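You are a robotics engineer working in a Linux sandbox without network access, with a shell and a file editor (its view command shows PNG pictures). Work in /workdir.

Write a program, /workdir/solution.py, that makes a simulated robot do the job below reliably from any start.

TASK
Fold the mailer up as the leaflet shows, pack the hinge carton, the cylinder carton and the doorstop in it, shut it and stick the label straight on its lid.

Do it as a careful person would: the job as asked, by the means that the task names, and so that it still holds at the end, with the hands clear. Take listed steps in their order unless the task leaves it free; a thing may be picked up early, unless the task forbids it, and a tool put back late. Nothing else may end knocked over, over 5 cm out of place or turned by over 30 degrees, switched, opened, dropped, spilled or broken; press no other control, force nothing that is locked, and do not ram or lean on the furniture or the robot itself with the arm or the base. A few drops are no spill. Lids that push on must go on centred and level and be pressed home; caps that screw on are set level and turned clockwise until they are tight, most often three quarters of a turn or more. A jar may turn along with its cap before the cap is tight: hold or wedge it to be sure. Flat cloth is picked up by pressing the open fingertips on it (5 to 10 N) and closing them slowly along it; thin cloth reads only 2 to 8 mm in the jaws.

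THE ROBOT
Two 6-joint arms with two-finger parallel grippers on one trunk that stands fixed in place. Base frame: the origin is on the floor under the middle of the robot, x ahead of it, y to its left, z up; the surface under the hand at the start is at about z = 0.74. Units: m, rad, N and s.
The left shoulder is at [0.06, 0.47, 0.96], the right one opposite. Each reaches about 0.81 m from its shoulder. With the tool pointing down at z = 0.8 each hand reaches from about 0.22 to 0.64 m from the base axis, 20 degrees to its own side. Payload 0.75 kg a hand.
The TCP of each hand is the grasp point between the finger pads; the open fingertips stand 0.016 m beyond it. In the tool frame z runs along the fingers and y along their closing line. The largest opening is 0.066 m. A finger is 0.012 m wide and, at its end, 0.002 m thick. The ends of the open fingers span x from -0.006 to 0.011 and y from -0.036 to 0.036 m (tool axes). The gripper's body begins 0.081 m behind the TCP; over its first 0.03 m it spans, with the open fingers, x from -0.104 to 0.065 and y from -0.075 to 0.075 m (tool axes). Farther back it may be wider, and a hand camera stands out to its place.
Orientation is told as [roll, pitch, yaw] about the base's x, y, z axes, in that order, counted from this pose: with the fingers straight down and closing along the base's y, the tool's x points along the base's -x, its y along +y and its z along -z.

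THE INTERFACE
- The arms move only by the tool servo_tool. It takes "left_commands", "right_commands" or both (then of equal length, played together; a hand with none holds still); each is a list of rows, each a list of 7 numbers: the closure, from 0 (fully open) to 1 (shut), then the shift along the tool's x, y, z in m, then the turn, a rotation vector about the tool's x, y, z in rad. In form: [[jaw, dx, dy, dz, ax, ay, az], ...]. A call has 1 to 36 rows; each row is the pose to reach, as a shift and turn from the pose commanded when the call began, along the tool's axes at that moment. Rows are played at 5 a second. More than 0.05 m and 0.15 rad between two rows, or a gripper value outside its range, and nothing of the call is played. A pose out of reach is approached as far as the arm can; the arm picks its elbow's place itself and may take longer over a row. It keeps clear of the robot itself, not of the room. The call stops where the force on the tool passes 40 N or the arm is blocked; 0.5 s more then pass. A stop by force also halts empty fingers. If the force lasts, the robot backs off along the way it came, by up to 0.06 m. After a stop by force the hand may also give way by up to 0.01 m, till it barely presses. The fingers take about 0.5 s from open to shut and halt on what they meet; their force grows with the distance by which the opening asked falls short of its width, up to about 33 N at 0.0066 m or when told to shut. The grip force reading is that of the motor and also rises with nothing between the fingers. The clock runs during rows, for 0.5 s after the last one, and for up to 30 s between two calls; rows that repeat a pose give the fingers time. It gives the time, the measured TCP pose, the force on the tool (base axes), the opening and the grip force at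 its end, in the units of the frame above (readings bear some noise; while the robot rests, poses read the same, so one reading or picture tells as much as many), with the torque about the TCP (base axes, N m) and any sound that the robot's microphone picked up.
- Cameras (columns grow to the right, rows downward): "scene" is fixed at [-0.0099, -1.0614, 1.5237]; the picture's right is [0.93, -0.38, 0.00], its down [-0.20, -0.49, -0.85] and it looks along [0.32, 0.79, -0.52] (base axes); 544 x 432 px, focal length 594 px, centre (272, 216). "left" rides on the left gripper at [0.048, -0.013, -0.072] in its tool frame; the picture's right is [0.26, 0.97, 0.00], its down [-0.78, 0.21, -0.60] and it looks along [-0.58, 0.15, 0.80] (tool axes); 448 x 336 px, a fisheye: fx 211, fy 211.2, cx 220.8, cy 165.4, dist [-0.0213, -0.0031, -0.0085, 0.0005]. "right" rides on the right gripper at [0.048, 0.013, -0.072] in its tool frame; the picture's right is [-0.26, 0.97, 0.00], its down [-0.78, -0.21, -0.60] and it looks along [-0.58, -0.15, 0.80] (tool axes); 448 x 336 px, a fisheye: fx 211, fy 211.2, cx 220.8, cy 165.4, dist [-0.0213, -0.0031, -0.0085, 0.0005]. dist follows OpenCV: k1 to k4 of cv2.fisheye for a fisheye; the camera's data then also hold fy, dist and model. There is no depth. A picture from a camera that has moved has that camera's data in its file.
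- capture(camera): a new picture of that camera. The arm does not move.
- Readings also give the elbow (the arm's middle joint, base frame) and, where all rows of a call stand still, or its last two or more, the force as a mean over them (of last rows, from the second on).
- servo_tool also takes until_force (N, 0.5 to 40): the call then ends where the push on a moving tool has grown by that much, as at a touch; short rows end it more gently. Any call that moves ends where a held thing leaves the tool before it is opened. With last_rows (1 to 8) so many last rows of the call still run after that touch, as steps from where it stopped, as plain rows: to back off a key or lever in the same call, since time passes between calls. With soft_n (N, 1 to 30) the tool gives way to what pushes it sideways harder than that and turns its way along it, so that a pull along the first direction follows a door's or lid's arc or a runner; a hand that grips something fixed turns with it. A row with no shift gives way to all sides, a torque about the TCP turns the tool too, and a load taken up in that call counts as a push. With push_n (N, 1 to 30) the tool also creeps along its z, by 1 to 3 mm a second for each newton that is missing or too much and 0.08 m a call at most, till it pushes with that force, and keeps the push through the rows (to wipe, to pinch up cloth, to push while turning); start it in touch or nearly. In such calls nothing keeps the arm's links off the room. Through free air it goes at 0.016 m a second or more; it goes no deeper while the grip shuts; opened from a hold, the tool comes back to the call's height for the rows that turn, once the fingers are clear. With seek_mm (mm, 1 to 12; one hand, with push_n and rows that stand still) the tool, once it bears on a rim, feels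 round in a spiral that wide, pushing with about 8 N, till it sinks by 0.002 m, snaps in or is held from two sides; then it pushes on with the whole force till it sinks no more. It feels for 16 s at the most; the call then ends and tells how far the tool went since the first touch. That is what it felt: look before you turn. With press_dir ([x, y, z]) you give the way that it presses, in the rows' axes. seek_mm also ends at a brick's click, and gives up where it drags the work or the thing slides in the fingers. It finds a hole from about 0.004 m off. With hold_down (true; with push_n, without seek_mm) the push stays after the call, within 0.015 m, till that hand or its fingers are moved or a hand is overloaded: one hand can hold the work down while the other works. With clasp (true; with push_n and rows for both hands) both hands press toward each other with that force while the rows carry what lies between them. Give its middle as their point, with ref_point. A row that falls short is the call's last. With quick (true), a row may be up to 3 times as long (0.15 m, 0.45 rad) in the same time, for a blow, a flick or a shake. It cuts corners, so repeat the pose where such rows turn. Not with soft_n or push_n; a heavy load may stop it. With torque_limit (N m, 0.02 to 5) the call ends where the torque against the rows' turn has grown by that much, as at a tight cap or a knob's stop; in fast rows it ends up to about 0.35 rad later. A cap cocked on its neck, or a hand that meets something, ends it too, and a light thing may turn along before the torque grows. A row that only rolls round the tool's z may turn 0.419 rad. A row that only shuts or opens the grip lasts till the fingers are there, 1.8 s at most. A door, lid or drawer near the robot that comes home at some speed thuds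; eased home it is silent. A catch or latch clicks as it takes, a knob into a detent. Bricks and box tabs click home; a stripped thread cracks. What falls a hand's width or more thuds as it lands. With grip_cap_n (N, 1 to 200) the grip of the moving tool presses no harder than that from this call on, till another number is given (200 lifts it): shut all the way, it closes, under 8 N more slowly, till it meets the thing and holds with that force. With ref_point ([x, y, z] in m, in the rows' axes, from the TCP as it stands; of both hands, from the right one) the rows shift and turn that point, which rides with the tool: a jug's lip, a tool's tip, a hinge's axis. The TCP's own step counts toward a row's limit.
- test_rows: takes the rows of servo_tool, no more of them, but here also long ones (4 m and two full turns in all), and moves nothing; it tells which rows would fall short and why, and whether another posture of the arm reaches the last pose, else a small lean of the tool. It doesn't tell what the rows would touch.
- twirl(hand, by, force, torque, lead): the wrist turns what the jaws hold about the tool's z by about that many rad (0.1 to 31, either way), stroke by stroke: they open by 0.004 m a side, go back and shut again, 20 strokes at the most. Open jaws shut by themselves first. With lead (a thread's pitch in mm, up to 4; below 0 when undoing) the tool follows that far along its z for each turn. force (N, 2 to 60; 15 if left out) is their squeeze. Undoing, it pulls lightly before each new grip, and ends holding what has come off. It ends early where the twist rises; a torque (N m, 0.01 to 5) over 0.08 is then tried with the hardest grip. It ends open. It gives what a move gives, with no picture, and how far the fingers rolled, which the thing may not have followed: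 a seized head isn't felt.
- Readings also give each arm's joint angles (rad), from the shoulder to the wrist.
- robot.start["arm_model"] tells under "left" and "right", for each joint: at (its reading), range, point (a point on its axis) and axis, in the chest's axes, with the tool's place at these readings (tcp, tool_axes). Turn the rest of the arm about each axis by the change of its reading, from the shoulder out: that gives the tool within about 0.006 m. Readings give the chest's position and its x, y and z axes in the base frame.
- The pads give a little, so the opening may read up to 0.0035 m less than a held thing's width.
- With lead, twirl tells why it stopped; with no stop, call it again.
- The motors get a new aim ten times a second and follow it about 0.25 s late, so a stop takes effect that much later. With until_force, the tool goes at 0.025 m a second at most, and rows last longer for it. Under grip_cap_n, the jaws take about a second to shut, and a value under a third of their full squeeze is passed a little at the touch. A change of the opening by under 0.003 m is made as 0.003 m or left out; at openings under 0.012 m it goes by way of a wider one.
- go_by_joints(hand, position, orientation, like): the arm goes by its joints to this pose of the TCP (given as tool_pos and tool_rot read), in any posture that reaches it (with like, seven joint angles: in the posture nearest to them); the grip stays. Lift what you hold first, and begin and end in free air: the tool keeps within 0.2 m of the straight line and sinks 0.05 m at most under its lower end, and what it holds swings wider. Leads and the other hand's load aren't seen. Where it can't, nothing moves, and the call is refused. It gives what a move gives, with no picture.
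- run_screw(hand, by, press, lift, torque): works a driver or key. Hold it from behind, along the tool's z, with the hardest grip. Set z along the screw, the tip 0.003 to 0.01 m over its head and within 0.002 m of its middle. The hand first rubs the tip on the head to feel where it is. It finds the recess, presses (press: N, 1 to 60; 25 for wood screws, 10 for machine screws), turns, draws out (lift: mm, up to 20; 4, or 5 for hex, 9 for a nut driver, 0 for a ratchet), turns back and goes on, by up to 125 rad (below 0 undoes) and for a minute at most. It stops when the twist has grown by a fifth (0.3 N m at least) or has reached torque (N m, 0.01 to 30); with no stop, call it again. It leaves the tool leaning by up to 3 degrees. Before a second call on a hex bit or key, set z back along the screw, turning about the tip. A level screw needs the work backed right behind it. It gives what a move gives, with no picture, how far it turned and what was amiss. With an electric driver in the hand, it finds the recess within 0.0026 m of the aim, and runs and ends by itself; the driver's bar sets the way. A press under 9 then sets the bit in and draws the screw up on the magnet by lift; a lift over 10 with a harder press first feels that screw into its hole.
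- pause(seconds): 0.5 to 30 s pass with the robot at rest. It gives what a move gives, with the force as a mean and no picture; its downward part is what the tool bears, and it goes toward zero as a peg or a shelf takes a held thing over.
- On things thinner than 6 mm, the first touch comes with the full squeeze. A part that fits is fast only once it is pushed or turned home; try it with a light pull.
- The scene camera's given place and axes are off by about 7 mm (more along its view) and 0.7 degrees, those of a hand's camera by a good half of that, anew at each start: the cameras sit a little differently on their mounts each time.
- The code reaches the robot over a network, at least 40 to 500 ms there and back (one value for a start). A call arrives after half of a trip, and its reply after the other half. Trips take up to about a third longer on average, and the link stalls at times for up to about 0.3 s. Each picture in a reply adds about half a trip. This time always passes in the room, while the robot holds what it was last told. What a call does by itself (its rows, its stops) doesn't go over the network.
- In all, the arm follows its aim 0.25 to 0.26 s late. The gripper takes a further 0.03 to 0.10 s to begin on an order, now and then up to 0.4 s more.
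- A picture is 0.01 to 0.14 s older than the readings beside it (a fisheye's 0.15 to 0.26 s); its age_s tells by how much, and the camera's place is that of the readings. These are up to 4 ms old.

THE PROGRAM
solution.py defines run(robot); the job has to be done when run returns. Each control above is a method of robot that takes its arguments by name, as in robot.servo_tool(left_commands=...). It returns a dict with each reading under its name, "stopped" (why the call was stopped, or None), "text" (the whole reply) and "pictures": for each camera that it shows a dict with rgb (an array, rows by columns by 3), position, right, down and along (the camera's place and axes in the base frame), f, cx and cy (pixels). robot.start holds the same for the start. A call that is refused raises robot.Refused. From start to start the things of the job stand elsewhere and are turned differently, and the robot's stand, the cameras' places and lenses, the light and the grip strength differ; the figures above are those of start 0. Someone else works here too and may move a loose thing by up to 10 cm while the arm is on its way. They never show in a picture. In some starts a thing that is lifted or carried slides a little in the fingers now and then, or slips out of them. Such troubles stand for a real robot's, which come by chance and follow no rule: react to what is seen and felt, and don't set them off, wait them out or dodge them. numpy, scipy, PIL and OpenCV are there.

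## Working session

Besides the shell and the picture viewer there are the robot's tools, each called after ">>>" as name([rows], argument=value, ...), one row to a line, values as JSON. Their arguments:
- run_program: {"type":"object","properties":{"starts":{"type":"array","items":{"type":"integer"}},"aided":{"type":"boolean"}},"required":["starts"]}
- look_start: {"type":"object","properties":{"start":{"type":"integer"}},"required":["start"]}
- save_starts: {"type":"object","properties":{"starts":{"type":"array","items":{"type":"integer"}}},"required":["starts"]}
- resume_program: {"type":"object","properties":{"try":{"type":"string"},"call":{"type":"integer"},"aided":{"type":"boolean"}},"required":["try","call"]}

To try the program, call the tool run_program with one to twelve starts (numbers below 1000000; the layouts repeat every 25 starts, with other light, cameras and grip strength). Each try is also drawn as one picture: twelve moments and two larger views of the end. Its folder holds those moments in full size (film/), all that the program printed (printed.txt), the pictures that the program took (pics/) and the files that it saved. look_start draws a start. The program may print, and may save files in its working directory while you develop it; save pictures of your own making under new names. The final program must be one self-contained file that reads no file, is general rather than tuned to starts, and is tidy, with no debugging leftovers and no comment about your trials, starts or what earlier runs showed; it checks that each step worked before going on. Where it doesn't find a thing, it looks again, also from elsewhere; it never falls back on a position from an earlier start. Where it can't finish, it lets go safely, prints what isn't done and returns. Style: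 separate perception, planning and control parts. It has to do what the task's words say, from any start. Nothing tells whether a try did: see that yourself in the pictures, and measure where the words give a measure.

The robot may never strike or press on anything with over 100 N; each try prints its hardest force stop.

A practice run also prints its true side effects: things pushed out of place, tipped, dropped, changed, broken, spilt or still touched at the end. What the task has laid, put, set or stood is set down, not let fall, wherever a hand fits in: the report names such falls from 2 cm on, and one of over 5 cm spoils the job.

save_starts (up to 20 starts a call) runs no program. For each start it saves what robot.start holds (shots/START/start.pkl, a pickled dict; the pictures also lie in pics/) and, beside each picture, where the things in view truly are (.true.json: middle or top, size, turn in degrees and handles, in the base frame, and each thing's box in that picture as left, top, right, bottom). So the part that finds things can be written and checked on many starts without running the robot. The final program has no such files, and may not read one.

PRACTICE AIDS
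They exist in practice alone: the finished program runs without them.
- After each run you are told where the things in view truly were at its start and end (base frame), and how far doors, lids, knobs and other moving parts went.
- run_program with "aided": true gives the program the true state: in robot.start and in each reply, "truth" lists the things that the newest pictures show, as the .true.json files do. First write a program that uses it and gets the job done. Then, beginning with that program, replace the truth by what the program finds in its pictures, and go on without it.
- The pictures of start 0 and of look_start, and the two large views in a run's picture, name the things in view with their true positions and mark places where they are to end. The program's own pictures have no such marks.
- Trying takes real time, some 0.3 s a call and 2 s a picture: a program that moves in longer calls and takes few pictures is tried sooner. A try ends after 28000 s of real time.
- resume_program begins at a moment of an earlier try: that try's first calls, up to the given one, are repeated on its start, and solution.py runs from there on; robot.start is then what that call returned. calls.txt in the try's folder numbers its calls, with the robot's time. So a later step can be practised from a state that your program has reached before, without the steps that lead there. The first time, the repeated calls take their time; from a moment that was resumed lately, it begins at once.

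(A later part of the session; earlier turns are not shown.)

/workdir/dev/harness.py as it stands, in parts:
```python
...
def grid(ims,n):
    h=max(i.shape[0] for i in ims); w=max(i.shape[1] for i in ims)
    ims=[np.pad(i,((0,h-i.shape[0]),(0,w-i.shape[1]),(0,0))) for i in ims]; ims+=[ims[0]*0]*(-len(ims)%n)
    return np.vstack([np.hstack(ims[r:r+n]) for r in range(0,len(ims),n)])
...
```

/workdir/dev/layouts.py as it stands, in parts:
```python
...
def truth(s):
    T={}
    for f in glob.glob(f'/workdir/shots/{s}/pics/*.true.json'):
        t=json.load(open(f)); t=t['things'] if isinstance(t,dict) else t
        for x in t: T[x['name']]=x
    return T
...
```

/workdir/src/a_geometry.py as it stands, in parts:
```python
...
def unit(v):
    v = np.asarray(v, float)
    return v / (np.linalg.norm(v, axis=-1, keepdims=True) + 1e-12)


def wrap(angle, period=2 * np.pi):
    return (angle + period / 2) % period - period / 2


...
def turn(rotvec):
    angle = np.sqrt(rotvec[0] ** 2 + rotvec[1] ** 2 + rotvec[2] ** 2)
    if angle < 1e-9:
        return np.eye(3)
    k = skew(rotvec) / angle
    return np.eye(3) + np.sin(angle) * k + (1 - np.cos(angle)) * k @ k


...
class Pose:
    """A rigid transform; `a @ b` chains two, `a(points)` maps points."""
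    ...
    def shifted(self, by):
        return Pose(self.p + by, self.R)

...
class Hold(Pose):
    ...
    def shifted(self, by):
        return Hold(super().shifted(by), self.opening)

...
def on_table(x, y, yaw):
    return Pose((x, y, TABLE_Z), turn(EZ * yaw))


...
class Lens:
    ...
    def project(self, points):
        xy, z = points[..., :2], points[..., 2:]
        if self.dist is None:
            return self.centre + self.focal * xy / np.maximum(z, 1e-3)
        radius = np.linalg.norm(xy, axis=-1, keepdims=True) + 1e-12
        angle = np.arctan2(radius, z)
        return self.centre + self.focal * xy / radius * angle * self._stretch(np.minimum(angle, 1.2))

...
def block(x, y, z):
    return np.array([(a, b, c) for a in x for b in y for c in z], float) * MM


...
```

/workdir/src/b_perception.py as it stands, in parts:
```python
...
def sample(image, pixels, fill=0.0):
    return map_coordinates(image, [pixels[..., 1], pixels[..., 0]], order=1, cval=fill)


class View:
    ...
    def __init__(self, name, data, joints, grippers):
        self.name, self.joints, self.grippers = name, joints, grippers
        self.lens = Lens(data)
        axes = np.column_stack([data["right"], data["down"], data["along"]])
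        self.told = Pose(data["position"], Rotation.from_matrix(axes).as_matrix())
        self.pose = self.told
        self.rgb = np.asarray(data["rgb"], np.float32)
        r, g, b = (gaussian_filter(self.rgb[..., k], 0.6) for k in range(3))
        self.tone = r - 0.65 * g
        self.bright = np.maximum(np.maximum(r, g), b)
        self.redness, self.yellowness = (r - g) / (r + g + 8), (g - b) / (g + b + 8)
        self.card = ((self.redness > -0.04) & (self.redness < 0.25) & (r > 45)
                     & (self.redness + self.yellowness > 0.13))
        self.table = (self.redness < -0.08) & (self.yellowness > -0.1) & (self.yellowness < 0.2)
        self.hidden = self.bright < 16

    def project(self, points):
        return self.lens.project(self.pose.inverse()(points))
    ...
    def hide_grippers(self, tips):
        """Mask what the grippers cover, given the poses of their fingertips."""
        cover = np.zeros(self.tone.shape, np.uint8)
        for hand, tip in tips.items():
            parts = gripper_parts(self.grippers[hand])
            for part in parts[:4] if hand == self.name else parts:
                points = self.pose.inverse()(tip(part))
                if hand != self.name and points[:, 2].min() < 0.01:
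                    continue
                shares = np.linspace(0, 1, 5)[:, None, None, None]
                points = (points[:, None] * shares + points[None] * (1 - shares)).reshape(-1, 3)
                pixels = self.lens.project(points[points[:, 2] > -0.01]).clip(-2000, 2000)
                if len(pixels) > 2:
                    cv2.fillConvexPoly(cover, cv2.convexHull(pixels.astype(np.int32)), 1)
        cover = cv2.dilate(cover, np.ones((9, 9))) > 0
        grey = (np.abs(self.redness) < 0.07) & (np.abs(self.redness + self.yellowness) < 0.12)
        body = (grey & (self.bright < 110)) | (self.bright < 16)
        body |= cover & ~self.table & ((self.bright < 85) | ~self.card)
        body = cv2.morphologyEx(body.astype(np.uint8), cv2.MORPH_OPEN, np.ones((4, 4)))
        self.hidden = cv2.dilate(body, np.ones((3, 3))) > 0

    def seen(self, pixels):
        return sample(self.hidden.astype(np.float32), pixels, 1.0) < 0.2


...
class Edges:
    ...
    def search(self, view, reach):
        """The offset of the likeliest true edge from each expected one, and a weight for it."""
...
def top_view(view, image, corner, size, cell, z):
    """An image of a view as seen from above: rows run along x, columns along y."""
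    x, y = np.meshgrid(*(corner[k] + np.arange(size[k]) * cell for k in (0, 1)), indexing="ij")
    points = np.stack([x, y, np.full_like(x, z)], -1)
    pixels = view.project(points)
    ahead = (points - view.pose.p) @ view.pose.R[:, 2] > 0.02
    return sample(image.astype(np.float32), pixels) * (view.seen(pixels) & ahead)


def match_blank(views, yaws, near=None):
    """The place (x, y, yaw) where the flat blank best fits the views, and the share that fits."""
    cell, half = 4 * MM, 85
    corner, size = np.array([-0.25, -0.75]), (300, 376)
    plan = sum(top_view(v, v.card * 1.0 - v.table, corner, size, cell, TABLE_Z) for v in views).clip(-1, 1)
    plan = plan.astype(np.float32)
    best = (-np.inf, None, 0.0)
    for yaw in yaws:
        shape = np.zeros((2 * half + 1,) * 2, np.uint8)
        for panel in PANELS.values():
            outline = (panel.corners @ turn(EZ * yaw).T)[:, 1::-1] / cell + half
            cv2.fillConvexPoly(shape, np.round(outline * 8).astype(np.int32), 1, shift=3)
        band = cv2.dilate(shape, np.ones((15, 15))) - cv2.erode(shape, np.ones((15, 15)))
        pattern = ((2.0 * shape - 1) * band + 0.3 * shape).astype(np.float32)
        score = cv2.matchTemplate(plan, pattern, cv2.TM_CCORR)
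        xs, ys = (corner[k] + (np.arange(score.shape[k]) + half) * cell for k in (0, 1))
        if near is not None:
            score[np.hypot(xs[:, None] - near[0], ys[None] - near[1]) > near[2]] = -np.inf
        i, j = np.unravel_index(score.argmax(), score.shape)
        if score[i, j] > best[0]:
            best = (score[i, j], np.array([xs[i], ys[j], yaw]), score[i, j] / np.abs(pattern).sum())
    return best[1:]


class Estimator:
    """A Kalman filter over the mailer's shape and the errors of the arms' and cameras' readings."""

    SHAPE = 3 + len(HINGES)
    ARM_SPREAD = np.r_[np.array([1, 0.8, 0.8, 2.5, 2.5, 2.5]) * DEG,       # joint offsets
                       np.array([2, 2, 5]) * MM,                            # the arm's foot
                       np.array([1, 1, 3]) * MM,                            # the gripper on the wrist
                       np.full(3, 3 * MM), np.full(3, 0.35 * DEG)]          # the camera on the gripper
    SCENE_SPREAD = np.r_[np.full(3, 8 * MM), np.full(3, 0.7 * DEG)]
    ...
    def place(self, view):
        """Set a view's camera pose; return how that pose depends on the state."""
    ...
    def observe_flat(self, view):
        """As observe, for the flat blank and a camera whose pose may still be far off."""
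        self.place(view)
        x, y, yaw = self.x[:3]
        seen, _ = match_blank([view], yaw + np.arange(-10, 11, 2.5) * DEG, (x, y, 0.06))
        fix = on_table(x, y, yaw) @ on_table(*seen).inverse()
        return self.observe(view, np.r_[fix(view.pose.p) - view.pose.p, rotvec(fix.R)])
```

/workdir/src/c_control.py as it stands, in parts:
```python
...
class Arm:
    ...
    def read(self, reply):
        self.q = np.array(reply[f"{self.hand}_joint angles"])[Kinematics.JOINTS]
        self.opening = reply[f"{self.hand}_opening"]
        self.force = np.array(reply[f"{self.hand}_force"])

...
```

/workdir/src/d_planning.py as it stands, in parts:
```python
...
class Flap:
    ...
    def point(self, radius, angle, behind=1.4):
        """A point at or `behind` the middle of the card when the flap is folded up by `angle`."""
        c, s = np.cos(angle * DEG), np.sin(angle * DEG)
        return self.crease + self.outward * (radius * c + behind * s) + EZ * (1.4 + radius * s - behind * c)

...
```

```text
0.88 0.84 0.88 0.88 0.92 0.86 0.76 0.77 0.82 0.8 [305.9  -0.1   2.7]
mailer [0.308, -0.003, 0.741] 3.0 t0 
CHECKPOINT survey call 21 t=30.2

start 10: the program ran to its end; ended at 30 s after 21 calls; force stops 0; side effects: none; picture: runs/068_start10/film.png
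truly, at the start (base frame, m): mailer middle [0.293, 0.007, 0.741], turned -91.0 degrees; hinge carton middle [0.304, 0.32, 0.749], turned 136.0 degrees; mailer inside top [0.297, 0.007, 0.743], turned -91.0 degrees; cylinder carton middle [0.431, 0.292, 0.75], turned -129.0 degrees; doorstop middle [0.417, 0.401, 0.75], turned -141.0 degrees; label middle [0.396, -0.301, 0.815], turned -100.0 degrees; mailer front wall middle [0.2, 0.008, 0.741], turned to 0.0 degrees (shut 90.0, open 0.0); mailer right outer wall middle [0.291, -0.128, 0.741], turned to 0.0 degrees (shut 90.0, open 0.0); mailer back wall middle [0.386, 0.006, 0.741], turned to -0.0 degrees (shut 90.0, open 0.0); mailer right front ear middle [0.2, -0.12, 0.741], turned to -0.0 degrees (shut 90.0, open 0.0); mailer right back ear middle [0.383, -0.122, 0.741], turned to 0.0 degrees (shut 90.0, open 0.0); mailer right wall top middle [0.291, -0.163, 0.741], turned to 0.0 degrees (shut 90.0, open 0.0); mailer left inner wall middle [0.295, 0.211, 0.741], turned to 0.0 degrees (shut 90.0, open 0.0); mailer left outer wall middle [0.294, 0.142, 0.741], turned to 0.0 degrees (shut 90.0, open 0.0); mailer right inner wall middle [0.291, -0.197, 0.741], turned to 0.0 degrees (shut 90.0, open 0.0); mailer left front ear middle [0.202, 0.135, 0.741], turned to -0.0 degrees (shut 90.0, open 0.0)
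truly, at the end (base frame, m): mailer middle [0.293, 0.007, 0.741], turned -91.0 degrees; hinge carton middle [0.304, 0.32, 0.749], turned 136.0 degrees; mailer inside top [0.297, 0.007, 0.743], turned -91.0 degrees; cylinder carton middle [0.431, 0.292, 0.75], turned -129.0 degrees; doorstop middle [0.417, 0.401, 0.75], turned -141.0 degrees; label middle [0.396, -0.301, 0.815], turned -100.0 degrees; mailer left outer wall middle [0.294, 0.142, 0.741], turned to 0.0 degrees (shut 90.0, open 0.0); mailer right outer wall middle [0.291, -0.128, 0.741], turned to 0.0 degrees (shut 90.0, open 0.0); mailer right wall top middle [0.291, -0.163, 0.741], turned to 0.0 degrees (shut 90.0, open 0.0); mailer left wall top middle [0.294, 0.177, 0.741], turned to 0.0 degrees (shut 90.0, open 0.0); mailer right inner wall middle [0.291, -0.197, 0.741], turned to 0.0 degrees (shut 90.0, open 0.0); mailer left inner wall middle [0.295, 0.211, 0.741], turned to 0.0 degrees (shut 90.0, open 0.0); mailer left front ear middle [0.202, 0.135, 0.741], turned to -0.0 degrees (shut 90.0, open 0.0); mailer right front ear middle [0.2, -0.12, 0.741], turned to -0.0 degrees (shut 90.0, open 0.0); mailer left back ear middle [0.386, 0.133, 0.741], turned to 0.0 degrees (shut 90.0, open 0.0); mailer right back ear middle [0.383, -0.122, 0.741], turned to 0.0 degrees (shut 90.0, open 0.0)
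truly, parts that move: mailer front wall turns from 90 (shut) to 0 (open) degrees: 0 at the start, 0 to 0 on the way, 0 at the end; mailer right outer wall turns from 90 (shut) to 0 (open) degrees: 0 at the start, 0 to 0 on the way, 0 at the end; mailer back wall turns from 90 (shut) to 0 (open) degrees: -0 at the start, -0 to -0 on the way, -0 at the end; mailer right front ear turns from 90 (shut) to 0 (open) degrees: -0 at the start, -0 to -0 on the way, -0 at the end; mailer right back ear turns from 90 (shut) to 0 (open) degrees: 0 at the start, 0 to 0 on the way, 0 at the end; mailer right wall top turns from 90 (shut) to 0 (open) degrees: 0 at the start, 0 to 0 on the way, 0 at the end; mailer left inner wall turns from 90 (shut) to 0 (open) degrees: 0 at the start, 0 to 0 on the way, 0 at the end; mailer left outer wall turns from 90 (shut) to 0 (open) degrees: 0 at the start, 0 to 0 on the way, 0 at the end
blank [ 0.3 -0.   0. ] 0.7133916
0.9 0.87 0.93 0.91 0.92 0.91 0.89 0.9 0.84 0.88 [294.3   6.8  -0.2]
mailer [0.293, 0.007, 0.741] -1.0 t0 
CHECKPOINT survey call 21 t=29.3

start 14: the program ran to its end; ended at 32 s after 21 calls; force stops 0; side effects: none; picture: runs/068_start14/film.png
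truly, at the start (base frame, m): mailer middle [0.337, 0.088, 0.741], turned -117.0 degrees; hinge carton middle [0.327, 0.535, 0.749], turned 89.0 degrees; mailer inside top [0.34, 0.086, 0.743], turned -117.0 degrees; cylinder carton middle [0.373, 0.421, 0.75], turned 104.0 degrees; doorstop middle [0.274, 0.424, 0.75], turned -4.0 degrees; label middle [0.486, -0.203, 0.815], turned -90.0 degrees; mailer right outer wall middle [0.276, -0.033, 0.741], turned to 0.0 degrees (shut 90.0, open 0.0); mailer right front ear middle [0.197, 0.015, 0.741], turned to -0.0 degrees (shut 90.0, open 0.0); mailer front wall middle [0.254, 0.129, 0.741], turned to 0.0 degrees (shut 90.0, open 0.0); mailer right wall top middle [0.26, -0.064, 0.741], turned to 0.0 degrees (shut 90.0, open 0.0); mailer right back ear middle [0.361, -0.068, 0.741], turned to 0.0 degrees (shut 90.0, open 0.0); mailer right inner wall middle [0.245, -0.095, 0.741], turned to 0.0 degrees (shut 90.0, open 0.0); mailer back wall middle [0.42, 0.045, 0.741], turned to -0.0 degrees (shut 90.0, open 0.0); mailer left outer wall middle [0.398, 0.208, 0.741], turned to 0.0 degrees (shut 90.0, open 0.0); mailer left front ear middle [0.312, 0.243, 0.741], turned to -0.0 degrees (shut 90.0, open 0.0); mailer right lid wing middle [0.45, -0.099, 0.741], turned to 0.0 degrees (shut 90.0, open 0.0)
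truly, at the end (base frame, m): mailer middle [0.337, 0.088, 0.741], turned -117.0 degrees; hinge carton middle [0.327, 0.535, 0.749], turned 89.0 degrees; mailer inside top [0.34, 0.086, 0.743], turned -117.0 degrees; cylinder carton middle [0.373, 0.421, 0.75], turned 104.0 degrees; doorstop middle [0.274, 0.424, 0.75], turned -4.0 degrees; label middle [0.486, -0.203, 0.815], turned -90.0 degrees; mailer right wall top middle [0.26, -0.064, 0.741], turned to 0.0 degrees (shut 90.0, open 0.0); mailer right inner wall middle [0.245, -0.095, 0.741], turned to 0.0 degrees (shut 90.0, open 0.0); mailer left front ear middle [0.312, 0.243, 0.741], turned to -0.0 degrees (shut 90.0, open 0.0); mailer right outer wall middle [0.276, -0.033, 0.741], turned to 0.0 degrees (shut 90.0, open 0.0); mailer front wall middle [0.254, 0.129, 0.741], turned to 0.0 degrees (shut 90.0, open 0.0); mailer left outer wall middle [0.398, 0.208, 0.741], turned to 0.0 degrees (shut 90.0, open 0.0); mailer right back ear middle [0.361, -0.068, 0.741], turned to 0.0 degrees (shut 90.0, open 0.0); mailer right front ear middle [0.197, 0.015, 0.741], turned to -0.0 degrees (shut 90.0, open 0.0); mailer left wall top middle [0.413, 0.239, 0.741], turned to 0.0 degrees (shut 90.0, open 0.0); mailer left inner wall middle [0.429, 0.27, 0.741], turned to 0.0 degrees (shut 90.0, open 0.0)
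truly, parts that move: mailer right outer wall turns from 90 (shut) to 0 (open) degrees: 0 at the start, 0 to 0 on the way, 0 at the end; mailer right front ear turns from 90 (shut) to 0 (open) degrees: -0 at the start, -0 to -0 on the way, -0 at the end; mailer front wall turns from 90 (shut) to 0 (open) degrees: 0 at the start, 0 to 0 on the way, 0 at the end; mailer right wall top turns from 90 (shut) to 0 (open) degrees: 0 at the start, 0 to 0 on the way, 0 at the end; mailer right back ear turns from 90 (shut) to 0 (open) degrees: 0 at the start, 0 to 0 on the way, 0 at the end; mailer right inner wall turns from 90 (shut) to 0 (open) degrees: 0 at the start, 0 to 0 on the way, 0 at the end; mailer back wall turns from 90 (shut) to 0 (open) degrees: -0 at the start, -0 to -0 on the way, -0 at the end; mailer left outer wall turns from 90 (shut) to 0 (open) degrees: 0 at the start, 0 to 0 on the way, 0 at the end
blank [ 0.3  0.1 -0.5] 0.85332894
0.95 0.92 0.91 0.9 0.94 0.86 0.95 0.9 0.92 0.83 [340.3  85.9 -26.7]
mailer [0.337, 0.088, 0.741] -27.0 t0 
CHECKPOINT survey call 21 t=31.6

start 16: the program ran to its end; ended at 36 s after 21 calls; force stops 0; side effects: none; picture: runs/068_start16/film.png
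truly, at the start (base frame, m): mailer middle [0.311, 0.035, 0.741], turned -114.0 degrees; hinge carton middle [0.321, 0.289, 0.749], turned 54.0 degrees; mailer inside top [0.315, 0.034, 0.743], turned -114.0 degrees; cylinder carton middle [0.418, 0.362, 0.75], turned -95.0 degrees; doorstop middle [0.573, 0.141, 0.75], turned -104.0 degrees; label middle [0.56, -0.272, 0.815], turned -87.0 degrees; mailer right back ear middle [0.342, -0.119, 0.741], turned to 0.0 degrees (shut 90.0, open 0.0); mailer right outer wall middle [0.256, -0.088, 0.741], turned to 0.0 degrees (shut 90.0, open 0.0); mailer right wall top middle [0.241, -0.119, 0.741], turned to 0.0 degrees (shut 90.0, open 0.0); mailer right lid wing middle [0.433, -0.146, 0.741], turned to 0.0 degrees (shut 90.0, open 0.0); mailer back wall middle [0.396, -0.003, 0.741], turned to -0.0 degrees (shut 90.0, open 0.0); mailer right inner wall middle [0.227, -0.151, 0.741], turned to 0.0 degrees (shut 90.0, open 0.0); mailer left inner wall middle [0.395, 0.221, 0.741], turned to 0.0 degrees (shut 90.0, open 0.0); mailer lid middle [0.479, -0.041, 0.741], turned to -0.0 degrees (shut 90.0, open 0.0); mailer left wall top middle [0.381, 0.19, 0.741], turned to 0.0 degrees (shut 90.0, open 0.0); mailer right front ear middle [0.175, -0.043, 0.741], turned to -0.0 degrees (shut 90.0, open 0.0)
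truly, at the end (base frame, m): mailer middle [0.311, 0.035, 0.741], turned -114.0 degrees; hinge carton middle [0.321, 0.289, 0.749], turned 54.0 degrees; mailer inside top [0.315, 0.034, 0.743], turned -114.0 degrees; cylinder carton middle [0.418, 0.362, 0.75], turned -95.0 degrees; doorstop middle [0.573, 0.141, 0.75], turned -104.0 degrees; label middle [0.56, -0.272, 0.815], turned -87.0 degrees; mailer left front ear middle [0.28, 0.189, 0.741], turned to -0.0 degrees (shut 90.0, open 0.0); mailer right outer wall middle [0.256, -0.088, 0.741], turned to 0.0 degrees (shut 90.0, open 0.0); mailer right wall top middle [0.241, -0.119, 0.741], turned to 0.0 degrees (shut 90.0, open 0.0); mailer right inner wall middle [0.227, -0.151, 0.741], turned to 0.0 degrees (shut 90.0, open 0.0); mailer left outer wall middle [0.367, 0.158, 0.741], turned to 0.0 degrees (shut 90.0, open 0.0); mailer left wall top middle [0.381, 0.19, 0.741], turned to 0.0 degrees (shut 90.0, open 0.0); mailer right back ear middle [0.342, -0.119, 0.741], turned to 0.0 degrees (shut 90.0, open 0.0); mailer left inner wall middle [0.395, 0.221, 0.741], turned to 0.0 degrees (shut 90.0, open 0.0); mailer right front ear middle [0.175, -0.043, 0.741], turned to -0.0 degrees (shut 90.0, open 0.0); mailer front wall middle [0.227, 0.073, 0.741], turned to 0.0 degrees (shut 90.0, open 0.0)
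truly, parts that move: mailer right back ear turns from 90 (shut) to 0 (open) degrees: 0 at the start, 0 to 0 on the way, 0 at the end; mailer right outer wall turns from 90 (shut) to 0 (open) degrees: 0 at the start, 0 to 0 on the way, 0 at the end; mailer right wall top turns from 90 (shut) to 0 (open) degrees: 0 at the start, 0 to 0 on the way, 0 at the end; mailer right lid wing turns from 90 (shut) to 0 (open) degrees: 0 at the start, 0 to 0 on the way, 0 at the end; mailer back wall turns from 90 (shut) to 0 (open) degrees: -0 at the start, -0 to -0 on the way, -0 at the end; mailer right inner wall turns from 90 (shut) to 0 (open) degrees: 0 at the start, 0 to 0 on the way, 0 at the end; mailer left inner wall turns from 90 (shut) to 0 (open) degrees: 0 at the start, 0 to 0 on the way, 0 at the end; mailer lid turns from 90 (shut) to 0 (open) degrees: -0 at the start, -0 to -0 on the way, -0 at the end
blank [ 0.3  0.  -0.4] 0.816892
0.93 0.93 0.91 0.83 0.83 0.91 0.72 0.84 0.86 0.87 [314.7  34.8 -24.5]
mailer [0.311, 0.035, 0.741] -24.0 t0 
CHECKPOINT survey call 21 t=35.0

start 17: the program ran to its end; ended at 29 s after 21 calls; force stops 0; side effects: none; picture: runs/068_start17/film.png
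truly, at the start (base frame, m): mailer middle [0.301, 0.105, 0.741], turned -91.0 degrees; hinge carton middle [0.545, 0.266, 0.749], turned 151.0 degrees; mailer inside top [0.305, 0.105, 0.743], turned -91.0 degrees; cylinder carton middle [0.319, 0.402, 0.75], turned 49.0 degrees; doorstop middle [0.416, 0.474, 0.75], turned 148.0 degrees; label middle [0.484, -0.226, 0.815], turned -54.0 degrees; mailer right outer wall middle [0.299, -0.03, 0.741], turned to 0.0 degrees (shut 90.0, open 0.0); mailer right wall top middle [0.298, -0.065, 0.741], turned to 0.0 degrees (shut 90.0, open 0.0); mailer right front ear middle [0.207, -0.021, 0.741], turned to -0.0 degrees (shut 90.0, open 0.0); mailer right back ear middle [0.39, -0.024, 0.741], turned to 0.0 degrees (shut 90.0, open 0.0); mailer right inner wall middle [0.297, -0.099, 0.741], turned to 0.0 degrees (shut 90.0, open 0.0); mailer front wall middle [0.208, 0.107, 0.741], turned to 0.0 degrees (shut 90.0, open 0.0); mailer back wall middle [0.394, 0.103, 0.741], turned to -0.0 degrees (shut 90.0, open 0.0); mailer right lid wing middle [0.484, -0.014, 0.741], turned to 0.0 degrees (shut 90.0, open 0.0); mailer lid middle [0.486, 0.101, 0.741], turned to -0.0 degrees (shut 90.0, open 0.0); mailer left outer wall middle [0.304, 0.24, 0.741], turned to 0.0 degrees (shut 90.0, open 0.0)
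truly, at the end (base frame, m): mailer middle [0.301, 0.105, 0.741], turned -91.0 degrees; hinge carton middle [0.545, 0.266, 0.749], turned 151.0 degrees; mailer inside top [0.305, 0.105, 0.743], turned -91.0 degrees; cylinder carton middle [0.319, 0.402, 0.75], turned 49.0 degrees; doorstop middle [0.416, 0.474, 0.75], turned 148.0 degrees; label middle [0.484, -0.226, 0.815], turned -54.0 degrees; mailer right inner wall middle [0.297, -0.099, 0.741], turned to 0.0 degrees (shut 90.0, open 0.0); mailer right wall top middle [0.298, -0.065, 0.741], turned to 0.0 degrees (shut 90.0, open 0.0); mailer left outer wall middle [0.304, 0.24, 0.741], turned to 0.0 degrees (shut 90.0, open 0.0); mailer right outer wall middle [0.299, -0.03, 0.741], turned to 0.0 degrees (shut 90.0, open 0.0); mailer left front ear middle [0.212, 0.234, 0.741], turned to -0.0 degrees (shut 90.0, open 0.0); mailer left wall top middle [0.305, 0.275, 0.741], turned to 0.0 degrees (shut 90.0, open 0.0); mailer right front ear middle [0.207, -0.021, 0.741], turned to -0.0 degrees (shut 90.0, open 0.0); mailer left inner wall middle [0.305, 0.309, 0.741], turned to 0.0 degrees (shut 90.0, open 0.0); mailer front wall middle [0.208, 0.107, 0.741], turned to 0.0 degrees (shut 90.0, open 0.0); mailer left back ear middle [0.395, 0.23, 0.741], turned to 0.0 degrees (shut 90.0, open 0.0)
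truly, parts that move: mailer right outer wall turns from 90 (shut) to 0 (open) degrees: 0 at the start, 0 to 0 on the way, 0 at the end; mailer right wall top turns from 90 (shut) to 0 (open) degrees: 0 at the start, 0 to 0 on the way, 0 at the end; mailer right front ear turns from 90 (shut) to 0 (open) degrees: -0 at the start, -0 to -0 on the way, -0 at the end; mailer right back ear turns from 90 (shut) to 0 (open) degrees: 0 at the start, 0 to 0 on the way, 0 at the end; mailer right inner wall turns from 90 (shut) to 0 (open) degrees: 0 at the start, 0 to 0 on the way, 0 at the end; mailer front wall turns from 90 (shut) to 0 (open) degrees: 0 at the start, 0 to 0 on the way, 0 at the end; mailer back wall turns from 90 (shut) to 0 (open) degrees: -0 at the start, -0 to -0 on the way, -0 at the end; mailer right lid wing turns from 90 (shut) to 0 (open) degrees: 0 at the start, 0 to 0 on the way, 0 at the end
blank [0.3 0.1 0. ] 0.745948
0.94 0.86 0.93 0.88 0.94 0.9 0.91 0.9 0.86 0.92 [304.9 102.8  -1.2]
mailer [0.301, 0.105, 0.741] -1.0 t0 
CHECKPOINT survey call 21 t=29.2

start 22: the program ran to its end; ended at 28 s after 21 calls; force stops 0; side effects: none; picture: runs/068_start22/film.png
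truly, at the start (base frame, m): mailer middle [0.238, 0.012, 0.741], turned -75.0 degrees; hinge carton middle [0.394, 0.418, 0.749], turned -3.0 degrees; mailer inside top [0.242, 0.013, 0.743], turned -75.0 degrees; cylinder carton middle [0.49, 0.23, 0.75], turned 120.0 degrees; doorstop middle [0.354, 0.329, 0.75], turned -56.0 degrees; label middle [0.512, -0.277, 0.815], turned -125.0 degrees; mailer back wall middle [0.328, 0.036, 0.741], turned to -0.0 degrees (shut 90.0, open 0.0); mailer right back ear middle [0.36, -0.087, 0.741], turned to 0.0 degrees (shut 90.0, open 0.0); mailer right outer wall middle [0.273, -0.118, 0.741], turned to 0.0 degrees (shut 90.0, open 0.0); mailer right wall top middle [0.282, -0.152, 0.741], turned to 0.0 degrees (shut 90.0, open 0.0); mailer lid middle [0.416, 0.06, 0.741], turned to -0.0 degrees (shut 90.0, open 0.0); mailer front wall middle [0.149, -0.012, 0.741], turned to 0.0 degrees (shut 90.0, open 0.0); mailer right lid wing middle [0.447, -0.051, 0.741], turned to 0.0 degrees (shut 90.0, open 0.0); mailer right front ear middle [0.183, -0.134, 0.741], turned to -0.0 degrees (shut 90.0, open 0.0); mailer right inner wall middle [0.291, -0.185, 0.741], turned to 0.0 degrees (shut 90.0, open 0.0); mailer left back ear middle [0.294, 0.159, 0.741], turned to 0.0 degrees (shut 90.0, open 0.0)
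truly, at the end (base frame, m): mailer middle [0.238, 0.012, 0.741], turned -75.0 degrees; hinge carton middle [0.394, 0.418, 0.749], turned -3.0 degrees; mailer inside top [0.242, 0.013, 0.743], turned -75.0 degrees; cylinder carton middle [0.49, 0.23, 0.75], turned 120.0 degrees; doorstop middle [0.354, 0.329, 0.75], turned -56.0 degrees; label middle [0.512, -0.277, 0.815], turned -125.0 degrees; mailer left back ear middle [0.294, 0.159, 0.741], turned to 0.0 degrees (shut 90.0, open 0.0); mailer right outer wall middle [0.273, -0.118, 0.741], turned to 0.0 degrees (shut 90.0, open 0.0); mailer right wall top middle [0.282, -0.152, 0.741], turned to 0.0 degrees (shut 90.0, open 0.0); mailer left outer wall middle [0.203, 0.143, 0.741], turned to 0.0 degrees (shut 90.0, open 0.0); mailer right inner wall middle [0.291, -0.185, 0.741], turned to 0.0 degrees (shut 90.0, open 0.0); mailer right back ear middle [0.36, -0.087, 0.741], turned to 0.0 degrees (shut 90.0, open 0.0); mailer left wall top middle [0.194, 0.176, 0.741], turned to 0.0 degrees (shut 90.0, open 0.0); mailer left inner wall middle [0.186, 0.21, 0.741], turned to 0.0 degrees (shut 90.0, open 0.0); mailer right front ear middle [0.183, -0.134, 0.741], turned to -0.0 degrees (shut 90.0, open 0.0); mailer left lid wing middle [0.388, 0.172, 0.741], turned to 0.0 degrees (shut 90.0, open 0.0)
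truly, parts that move: mailer back wall turns from 90 (shut) to 0 (open) degrees: -0 at the start, -0 to -0 on the way, -0 at the end; mailer right back ear turns from 90 (shut) to 0 (open) degrees: 0 at the start, 0 to 0 on the way, 0 at the end; mailer right outer wall turns from 90 (shut) to 0 (open) degrees: 0 at the start, 0 to 0 on the way, 0 at the end; mailer right wall top turns from 90 (shut) to 0 (open) degrees: 0 at the start, 0 to 0 on the way, 0 at the end; mailer lid turns from 90 (shut) to 0 (open) degrees: -0 at the start, -0 to -0 on the way, -0 at the end; mailer front wall turns from 90 (shut) to 0 (open) degrees: 0 at the start, 0 to 0 on the way, 0 at the end; mailer right lid wing turns from 90 (shut) to 0 (open) degrees: 0 at the start, 0 to 0 on the way, 0 at the end; mailer right front ear turns from 90 (shut) to 0 (open) degrees: -0 at the start, -0 to -0 on the way, -0 at the end
blank [0.2 0.  0.3] 0.5555908
0.93 0.92 0.88 0.84 0.93 0.92 0.82 0.8 0.92 0.88 [237.7  10.   15.1]
mailer [0.238, 0.012, 0.741] 15.0 t0 
CHECKPOINT survey call 21 t=28.3

start 23: the program ran to its end; ended at 36 s after 21 calls; force stops 0; side effects: none; picture: runs/068_start23/film.png
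truly, at the start (base frame, m): mailer middle [0.292, 0.033, 0.741], turned -85.0 degrees; hinge carton middle [0.344, 0.369, 0.749], turned -12.0 degrees; mailer inside top [0.296, 0.033, 0.743], turned -85.0 degrees; cylinder carton middle [0.491, 0.395, 0.75], turned -175.0 degrees; doorstop middle [0.325, 0.457, 0.75], turned 150.0 degrees; label middle [0.312, -0.274, 0.815], turned -121.0 degrees; mailer front wall middle [0.199, 0.024, 0.741], turned to 0.0 degrees (shut 90.0, open 0.0); mailer back wall middle [0.385, 0.041, 0.741], turned to -0.0 degrees (shut 90.0, open 0.0); mailer right outer wall middle [0.304, -0.102, 0.741], turned to 0.0 degrees (shut 90.0, open 0.0); mailer right front ear middle [0.212, -0.103, 0.741], turned to -0.0 degrees (shut 90.0, open 0.0); mailer right back ear middle [0.395, -0.086, 0.741], turned to 0.0 degrees (shut 90.0, open 0.0); mailer right wall top middle [0.308, -0.136, 0.741], turned to 0.0 degrees (shut 90.0, open 0.0); mailer left outer wall middle [0.279, 0.167, 0.741], turned to 0.0 degrees (shut 90.0, open 0.0); mailer left front ear middle [0.188, 0.151, 0.741], turned to -0.0 degrees (shut 90.0, open 0.0); mailer left back ear middle [0.371, 0.168, 0.741], turned to 0.0 degrees (shut 90.0, open 0.0); mailer right inner wall middle [0.311, -0.171, 0.741], turned to 0.0 degrees (shut 90.0, open 0.0)
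truly, at the end (base frame, m): mailer middle [0.292, 0.033, 0.741], turned -85.0 degrees; hinge carton middle [0.344, 0.369, 0.749], turned -12.0 degrees; mailer inside top [0.296, 0.033, 0.743], turned -85.0 degrees; cylinder carton middle [0.491, 0.395, 0.75], turned -175.0 degrees; doorstop middle [0.325, 0.457, 0.75], turned 150.0 degrees; label middle [0.312, -0.274, 0.815], turned -121.0 degrees; mailer left outer wall middle [0.279, 0.167, 0.741], turned to 0.0 degrees (shut 90.0, open 0.0); mailer left wall top middle [0.276, 0.202, 0.741], turned to 0.0 degrees (shut 90.0, open 0.0); mailer right outer wall middle [0.304, -0.102, 0.741], turned to 0.0 degrees (shut 90.0, open 0.0); mailer right wall top middle [0.308, -0.136, 0.741], turned to 0.0 degrees (shut 90.0, open 0.0); mailer left inner wall middle [0.273, 0.236, 0.741], turned to 0.0 degrees (shut 90.0, open 0.0); mailer right inner wall middle [0.311, -0.171, 0.741], turned to 0.0 degrees (shut 90.0, open 0.0); mailer right front ear middle [0.212, -0.103, 0.741], turned to -0.0 degrees (shut 90.0, open 0.0); mailer left front ear middle [0.188, 0.151, 0.741], turned to -0.0 degrees (shut 90.0, open 0.0); mailer left back ear middle [0.371, 0.168, 0.741], turned to 0.0 degrees (shut 90.0, open 0.0); mailer right back ear middle [0.395, -0.086, 0.741], turned to 0.0 degrees (shut 90.0, open 0.0)
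truly, parts that move: mailer front wall turns from 90 (shut) to 0 (open) degrees: 0 at the start, 0 to 0 on the way, 0 at the end; mailer back wall turns from 90 (shut) to 0 (open) degrees: -0 at the start, -0 to -0 on the way, -0 at the end; mailer right outer wall turns from 90 (shut) to 0 (open) degrees: 0 at the start, 0 to 0 on the way, 0 at the end; mailer right front ear turns from 90 (shut) to 0 (open) degrees: -0 at the start, -0 to -0 on the way, -0 at the end; mailer right back ear turns from 90 (shut) to 0 (open) degrees: 0 at the start, 0 to 0 on the way, 0 at the end; mailer right wall top turns from 90 (shut) to 0 (open) degrees: 0 at the start, 0 to 0 on the way, 0 at the end; mailer left outer wall turns from 90 (shut) to 0 (open) degrees: 0 at the start, 0 to 0 on the way, 0 at the end; mailer left front ear turns from 90 (shut) to 0 (open) degrees: -0 at the start, -0 to -0 on the way, -0 at the end
blank [0.3 0.  0.1] 0.7671714
0.92 0.89 0.89 0.94 0.91 0.93 0.91 0.87 0.9 0.9 [293.5  30.6   4.5]
mailer [0.292, 0.033, 0.741] 5.0 t0 
CHECKPOINT survey call 21 t=34.7
```

```bash
cd /workdir && cat > dev/surveys.py <<'E'
import sys; sys.path.insert(0,'/workdir/dev')
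from layouts import *
def load(s,run='068'):
    job,_=pickle.load(open(f'/workdir/runs/{run}_start{s}/ck_survey.pkl','rb'))
    for v in job.views: job.rig.estimator.place(v)
    return job
S=[0,1,2,3,5,8,10,14,16,17,22,23]
E
cat > tmp/t3.py <<'E'
import sys; sys.path.insert(0,'/workdir/dev')
from surveys import *
ims=[]
for s in S:
    job=load(s); T=truth(s); row=[]
    v=[v for v in job.views if v.name=='left'][1]; w=[v for v in job.views if v.name=='right'][1]
    for n,u in (('hinge carton',v),('cylinder carton',v),('doorstop',v),('label',w)):
        c=np.array(T[n]['centre']); z=c[2]+T[n]['size'][2]/2
        im=np.dstack([top_view(u,u.rgb[...,k],c[:2]-.07,(140,140),.001,z) for k in (2,1,0)]).astype(np.uint8).copy()
        F=Pose((70,70,0),turn(EZ*T[n]['yaw']*DEG)); a,b=np.array(T[n]['size'][:2])*500
        cv2.polylines(im,[F([(a,b,0),(a,-b,0),(-a,-b,0),(-a,b,0)])[:,1::-1].round().astype(np.int32)],True,(255,0,255),1); ims.append(im[::-1,::-1])
    def st(u,P):
        p=u.project(P); return np.median(sample(u.redness,p)),np.median(sample(u.yellowness,p)),np.median(sample(u.bright,p))
    m=job.rig.estimator.mailer; L=np.array(T['label']['centre'])+np.random.uniform(-1,1,(200,3))*(.02,.02,0)
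    p=w.project(L); k=np.argsort(sample(w.bright,p))[-100:]
    print(s,'card %.2f %.2f %3.0f'%st(v,m.base(PANELS['left outer'].cloud)),'| %.2f %.2f %3.0f'%st(w,m.base(PANELS['right outer'].cloud)),'label %.2f %.2f %3.0f'%st(w,L[k]),'table %.2f %.2f %3.0f'%tuple(np.median(a[w.table]) for a in (w.redness,w.yellowness,w.bright)), 'maxyel %.2f minyel %.2f maxred %.2f'%(np.sort(v.yellowness[v.bright>120])[-60],np.sort(v.yellowness[v.bright>80])[60],np.sort(v.redness[v.bright>120])[-60]))
cv2.imwrite('tmp/a.png',grid(ims,12))
E
python tmp/t3.py
```

```text
0 card 0.07 0.24 173 | 0.07 0.23 182 label 0.01 0.04 254 table -0.16 0.10 122 maxyel 0.57 minyel -0.24 maxred 0.09
1 card 0.07 0.19 123 | 0.00 0.00   0 label -0.03 -0.03  46 table -0.17 0.05 136 maxyel 0.55 minyel -0.24 maxred 0.48
2 card 0.00 0.00   0 | 0.05 0.20 189 label -0.01 -0.00 244 table -0.20 0.05 118 maxyel 0.49 minyel -0.20 maxred 0.50
3 card 0.09 0.22 228 | 0.00 0.00   0 label 0.00 0.00 254 table -0.16 0.06 148 maxyel 0.53 minyel -0.23 maxred 0.52
5 card 0.00 0.00   0 | 0.07 0.22 190 label 0.00 0.01 247 table -0.19 0.06 117 maxyel 0.54 minyel -0.25 maxred 0.54
8 card 0.10 0.22 167 | 0.08 0.21 217 label 0.00 0.00 255 table -0.16 0.06 136 maxyel 0.48 minyel -0.25 maxred 0.51
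10 card 0.06 0.20 183 | 0.00 0.00   0 label 0.00 0.00 255 table -0.18 0.06 165 maxyel 0.42 minyel -0.25 maxred 0.45
14 card 0.05 0.19 227 | 0.00 0.00   0 label -0.00 0.00 252 table -0.20 0.04 194 maxyel 0.36 minyel -0.23 maxred 0.48
16 card 0.06 0.22 187 | 0.00 0.00   0 label 0.00 0.01 254 table -0.17 0.07 140 maxyel 0.41 minyel -0.24 maxred 0.08
17 card 0.05 0.19 158 | 0.00 0.00   1 label -0.06 0.01  55 table -0.21 0.06 128 maxyel 0.56 minyel -0.21 maxred 0.50
22 card 0.00 0.00   0 | 0.00 0.00   0 label -0.00 0.02 243 table -0.20 0.04 121 maxyel 0.51 minyel -0.28 maxred 0.51
23 card 0.00 0.00   0 | 0.04 0.17 189 label -0.00 0.00 255 table -0.22 0.02 135 maxyel 0.48 minyel -0.24 maxred 0.49
```

View /workdir/tmp/a.png

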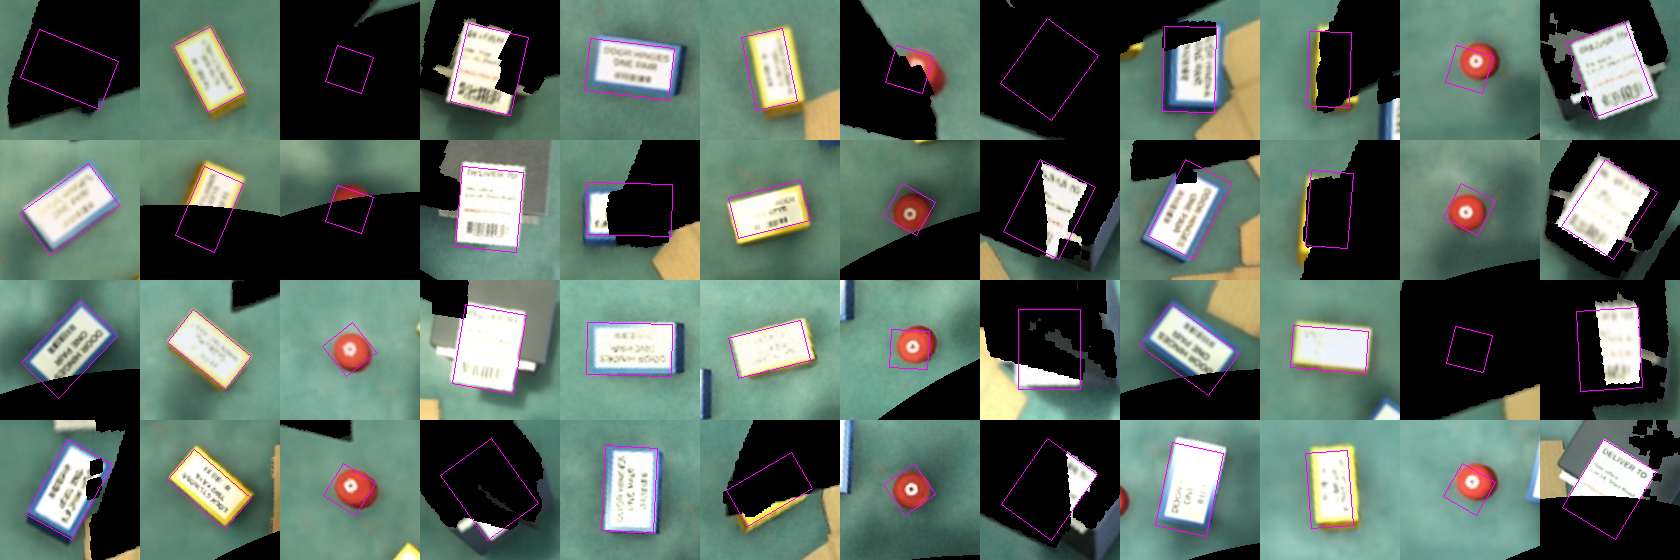

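```bash
cd /workdir && python - <<'E'
import re
p='src/b_perception.py'; s=open(p).read()
s=s.replace('''        self.hidden = self.bright < 16

    def project''','''        self.white = (np.abs(self.redness) < 0.06) & (np.abs(self.yellowness) < 0.09) & (self.bright > 135)
        self.hidden = self.covered = self.bright < 16

    def project''')
s=s.replace('''        self.hidden = cv2.dilate(body, np.ones((3, 3))) > 0
''','''        self.hidden = cv2.dilate(body, np.ones((3, 3))) > 0
        self.covered = self.hidden & (cover | (self.bright < 16))
''')
s=s.replace('''    return sample(image.astype(np.float32), pixels) * (view.seen(pixels) & ahead)
''','''    return sample(image.astype(np.float32), pixels) * ahead
''')
a=s.index('def match_blank'); b=s.index('class Estimator')
s=s[:a]+'''class Plan:
    """What several views show of one level, seen from above."""

    CELL, CORNER, SIZE = 4 * MM, np.array([-0.25, -0.85]), (330, 426)

    def __init__(self, views, evidence, z=TABLE_Z):
        self.votes = sum(top_view(view, evidence(view), self.CORNER, self.SIZE, self.CELL, z) for view in views)

    def at(self, points):
        return sample(self.votes, ((points[..., :2] - self.CORNER) / self.CELL)[..., ::-1])

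    def match(self, outlines, band, yaws, allowed):
        """The place (x, y, yaw) where a shape fits best, and the share of it that fits.
        `band` is how far to each side of its edge counts; `allowed(x, y)` limits the search."""
        reach = int(band / self.CELL)
        half = int(np.linalg.norm(np.vstack(outlines)[:, :2], axis=1).max() / self.CELL) + reach + 1
        brush, votes = np.ones((2 * reach + 1,) * 2), self.votes.clip(-1, 1).astype(np.float32)
        best = (None, -np.inf)
        for yaw in yaws:
            shape = np.zeros((2 * half + 1,) * 2, np.uint8)
            for outline in outlines:
                cells = (outline @ turn(EZ * yaw).T)[:, 1::-1] / self.CELL + half
                cv2.fillConvexPoly(shape, np.round(cells * 8).astype(np.int32), 1, shift=3)
            edge = cv2.dilate(shape, brush) - cv2.erode(shape, brush)
            pattern = ((2.0 * shape - 1) * edge + 0.3 * shape).astype(np.float32)
            score = cv2.matchTemplate(votes, pattern, cv2.TM_CCORR) / np.abs(pattern).sum()
            xs, ys = (self.CORNER[k] + (np.arange(score.shape[k]) + half) * self.CELL for k in (0, 1))
            score = np.where(allowed(xs[:, None], ys[None]), score, -1.0)
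            i, j = np.unravel_index(score.argmax(), score.shape)
            if score[i, j] > best[1]:
                best = (np.array([xs[i], ys[j], yaw]), score[i, j])
        return best


def within(point, radius):
    return lambda x, y: np.hypot(x - point[0], y - point[1]) < radius


def match_blank(views, yaws, allowed):
    plan = Plan(views, lambda view: (view.card * 1.0 - view.table) * ~view.hidden)
    return plan.match([panel.corners for panel in PANELS.values()], 0.028, yaws, allowed)


def climb(score, middle, spread, rounds=8, count=50):
    """The best values near `middle`, by drawing ever closer round the best tries so far."""
    random = np.random.default_rng(0)
    tries, scores = np.array([middle], float), np.array([score(middle)])
    for _ in range(rounds):
        fresh = middle + random.standard_normal((count, len(middle))) * spread
        tries, scores = np.vstack([tries, fresh]), np.r_[scores, [score(values) for values in fresh]]
        order = np.argsort(-scores)[:8]
        tries, scores = tries[order], scores[order]
        middle, spread = tries[:4].mean(0), np.maximum(tries.std(0) * 1.2, spread * 0.45)
    return tries[0]


def rectangle(x, y, z=0):
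    return block(x, y, (z,))[[0, 1, 3, 2]]


def fill(view, shapes, step=1):
    """The pixels that some convex shapes cover, in a picture thinned to every `step`-th pixel."""
    mask = np.zeros(view.tone[::step, ::step].shape, np.uint8)
    for points in shapes:
        pixels = np.round(view.project(points).clip(-3000, 3000) / step * 16).astype(np.int32)
        cv2.fillConvexPoly(mask, cv2.convexHull(pixels), 1, shift=4)
    return mask


class Thing:
    """A loose thing with a white or printed top, known by its size (mm) and its colour."""

    def __init__(self, name, size, colour, level=0.0, taper=None):
        self.name, self.size, self.colour, self.level = name, np.array(size) * MM, colour, level
        self.round, self.place = taper is not None, None
        x, y, z = np.array(size) / (2, 2, 1)
        if self.round:
            ring = np.array([turn(EZ * a) @ EX for a in np.arange(16) * np.pi / 8]) * x * MM
            self.foot, top = ring, ring * taper
        else:
            self.foot = top = rectangle((-x, x), (-y, y))
        self.points = np.vstack([self.foot, top + EZ * z * MM])

    @property
    def pose(self):
        return on_table(*self.place).shifted(EZ * self.level)

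    def evidence(self, view):
        """For each pixel: above 0 if it could be this thing's, below 0 if not."""
        own = COLOURS[self.colour](view)
        paper = cv2.morphologyEx((own | view.white).astype(np.uint8), cv2.MORPH_CLOSE, np.ones((7, 7))) > 0
        paper &= own | ~(view.table | view.card)
        return np.where(own, 1.0, np.where(paper, 0.6, -1.0 * ~view.covered)).astype(np.float32)

    def find(self, views, allowed):
        """Search the views; return the share of the thing that fits at the best place."""
        z = TABLE_Z + self.level + self.size[2]
        if self.colour != "white":
            coloured = gaussian_filter(Plan(views, COLOURS[self.colour], z).votes, 4)
            xs, ys = (Plan.CORNER[k] + np.arange(Plan.SIZE[k]) * Plan.CELL for k in (0, 1))
            coloured *= allowed(xs[:, None], ys[None])
            if coloured.max() < 0.02:
                return 0.0
            i, j = np.unravel_index(coloured.argmax(), coloured.shape)
            allowed = within((xs[i], ys[j]), 0.055)
        yaws = [0.0] if self.round else np.arange(-90, 90, 10) * DEG
        place, _ = Plan(views, self.evidence, z).match([self.foot], 0.012, yaws, allowed)
        return self.fit(views, place)

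    def fit(self, views, place, least=0.45):
        """Match the outline to the views, from a rough place; keep the result if enough of it fits."""
        rim = self.points + unit(self.points * (1, 1, 0)) * 8 * MM
        centre = on_table(*place)(EZ * self.level)
        views = [view for view in views if sample(1.0 - view.covered, view.project(centre[None]))[0] > 0.5]
        views = sorted(views, key=lambda view: np.linalg.norm(view.pose.p - centre) / (view.pose.p - centre)[2]
                       + 4 * np.linalg.norm(view.pose.p - centre))[:3]
        images = [self.evidence(view) for view in views]

        def share(place):
            pose = on_table(*place).shifted(EZ * self.level)
            total = area = 0.0
            for view, image in zip(views, images):
                inner, outer = fill(view, [pose(self.points)]), fill(view, [pose(rim)])
                for mask, weight in ((inner, 2), (outer, -1)):
                    total += weight * cv2.mean(image, mask)[0] * cv2.countNonZero(mask)
                area += cv2.countNonZero(outer)
            return total / (area + 1)

        place = climb(share, place, np.array([5 * MM, 5 * MM, 0 if self.round else 7 * DEG]), 7, 30)
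        fits = share(place)
        if fits > least:
            self.place = place
        return fits


COLOURS = {"blue": lambda view: (view.yellowness < -0.1) & (view.redness < -0.04) & (view.bright > 50) & ~view.covered,
           "yellow": lambda view: (view.yellowness - 1.5 * np.abs(view.redness) > 0.24) & (view.bright > 90),
           "red": lambda view: (view.redness > 0.27) & (view.yellowness < 0.25) & (view.bright > 60),
           "white": lambda view: view.white}


'''+s[b:]
s=s.replace("match_blank([view], yaw + np.arange(-10, 11, 2.5) * DEG, (x, y, 0.06))","match_blank([view], yaw + np.arange(-10, 11, 2.5) * DEG, within((x, y), 0.06))")
open(p,'w').write(s)
E
cat > tmp/t3.py <<'E'
import sys; sys.path.insert(0,'/workdir/dev')
from surveys import *
ims=[]
for s in S:
    job=load(s); T=truth(s); V=[v for v in job.views if v.name!='scene']; t0=time.time(); out=''
    for th,al in ((Thing('hinge carton',(85,52,18),'blue'),0),(Thing('cylinder carton',(75,42,20),'yellow'),0),(Thing('doorstop',(38,38,20),'red',taper=.7),0),(Thing('label',(80,62,0),'white',.075),1)):
        f=th.find(V,(lambda x,y:(x>.2)&(x<.72)&(y<-.08)&(y>-.6)) if al else lambda x,y:(x>.18)&(x<.72)&(y>-.1)&(y<.62)); t=T[th.name]
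        out+=f' | {f:.2f} '+('none' if th.place is None else '%5.1f %5.1f %5.1f'%(*((th.place[:2]-t['centre'][:2])*1e3),0 if th.round else wrap(th.place[2]/DEG-t['yaw']-90*al,180)))
    print(s,out,round(time.time()-t0,1))
    P=Plan(V,lambda v:v.white*1.0-(v.table|v.card)); ims.append((P.votes.clip(-2,2)[100:,50:-50]*63+128).astype(np.uint8)[::-1,::-1,None].repeat(3,2))
cv2.imwrite('tmp/a.png',grid(ims,4))
E
python tmp/t3.py
```

```text
0  | 0.44 none | 0.54 -317.8 157.4  59.6 | 0.64  -3.3   0.8   0.0 | 0.80   0.8   3.0  -0.5 2.7
1  | 0.51   3.0  -4.6  -1.5 | 0.48   1.9  -7.3  -0.4 | 0.73   5.2  -6.3   0.0 | 0.79  -5.2  -4.0  -0.4 2.2
2  | 0.59   7.4  -6.9  -1.4 | 0.49 -139.6 376.6  54.1 | 0.77   8.1  -4.0   0.0 | 0.89  -1.3  -4.6  -0.5 2.0
3  | 0.52   3.1  -3.2  -0.0 | 0.55   2.7  -4.5  -0.8 | 0.73   3.1  -2.2   0.0 | 0.90   5.3  -1.4   0.5 2.1
5  | 0.49  -4.3   2.6  -0.1 | 0.56  -5.2   0.4  -1.2 | 0.79  -6.2   1.1   0.0 | 0.79   1.4   5.0   0.0 2.1
8  | -0.16 none | 0.46  -3.7   3.0  -1.3 | 0.73  -1.6   3.2   0.0 | 0.87  -1.3   6.3  -0.8 1.9
10  | -0.39 none | 0.53  -1.9   0.2   0.3 | 0.69   1.1   0.7   0.0 | 0.63   2.4   1.4 -68.2 2.1
14  | 0.36 none | 0.52   0.6  -3.5  -1.5 | 0.75   2.4  -1.4   0.0 | 0.57  28.5  25.6   4.7 2.2
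16  | -0.41 none | 0.57   3.0  -3.1   0.7 | 0.76   3.8  -3.8   0.0 | 0.83   2.2   0.1  -0.5 2.2
17  | 0.60   4.7  -2.3   0.1 | 0.60   3.1  -0.4  -0.8 | 0.80   4.2   0.5   0.0 | 0.85   1.4  -3.2   0.0 2.2
22  | -0.13 none | 0.69   0.2  -1.8  -0.2 | 0.86  -1.1  -2.4   0.0 | 0.89  -1.1  -2.6  -0.8 2.2
23  | 0.62   6.1  -2.5  -0.4 | 0.42 none | 0.78   8.1  -0.2   0.0 | 0.90  -1.7  -0.2   0.1 2.2
```

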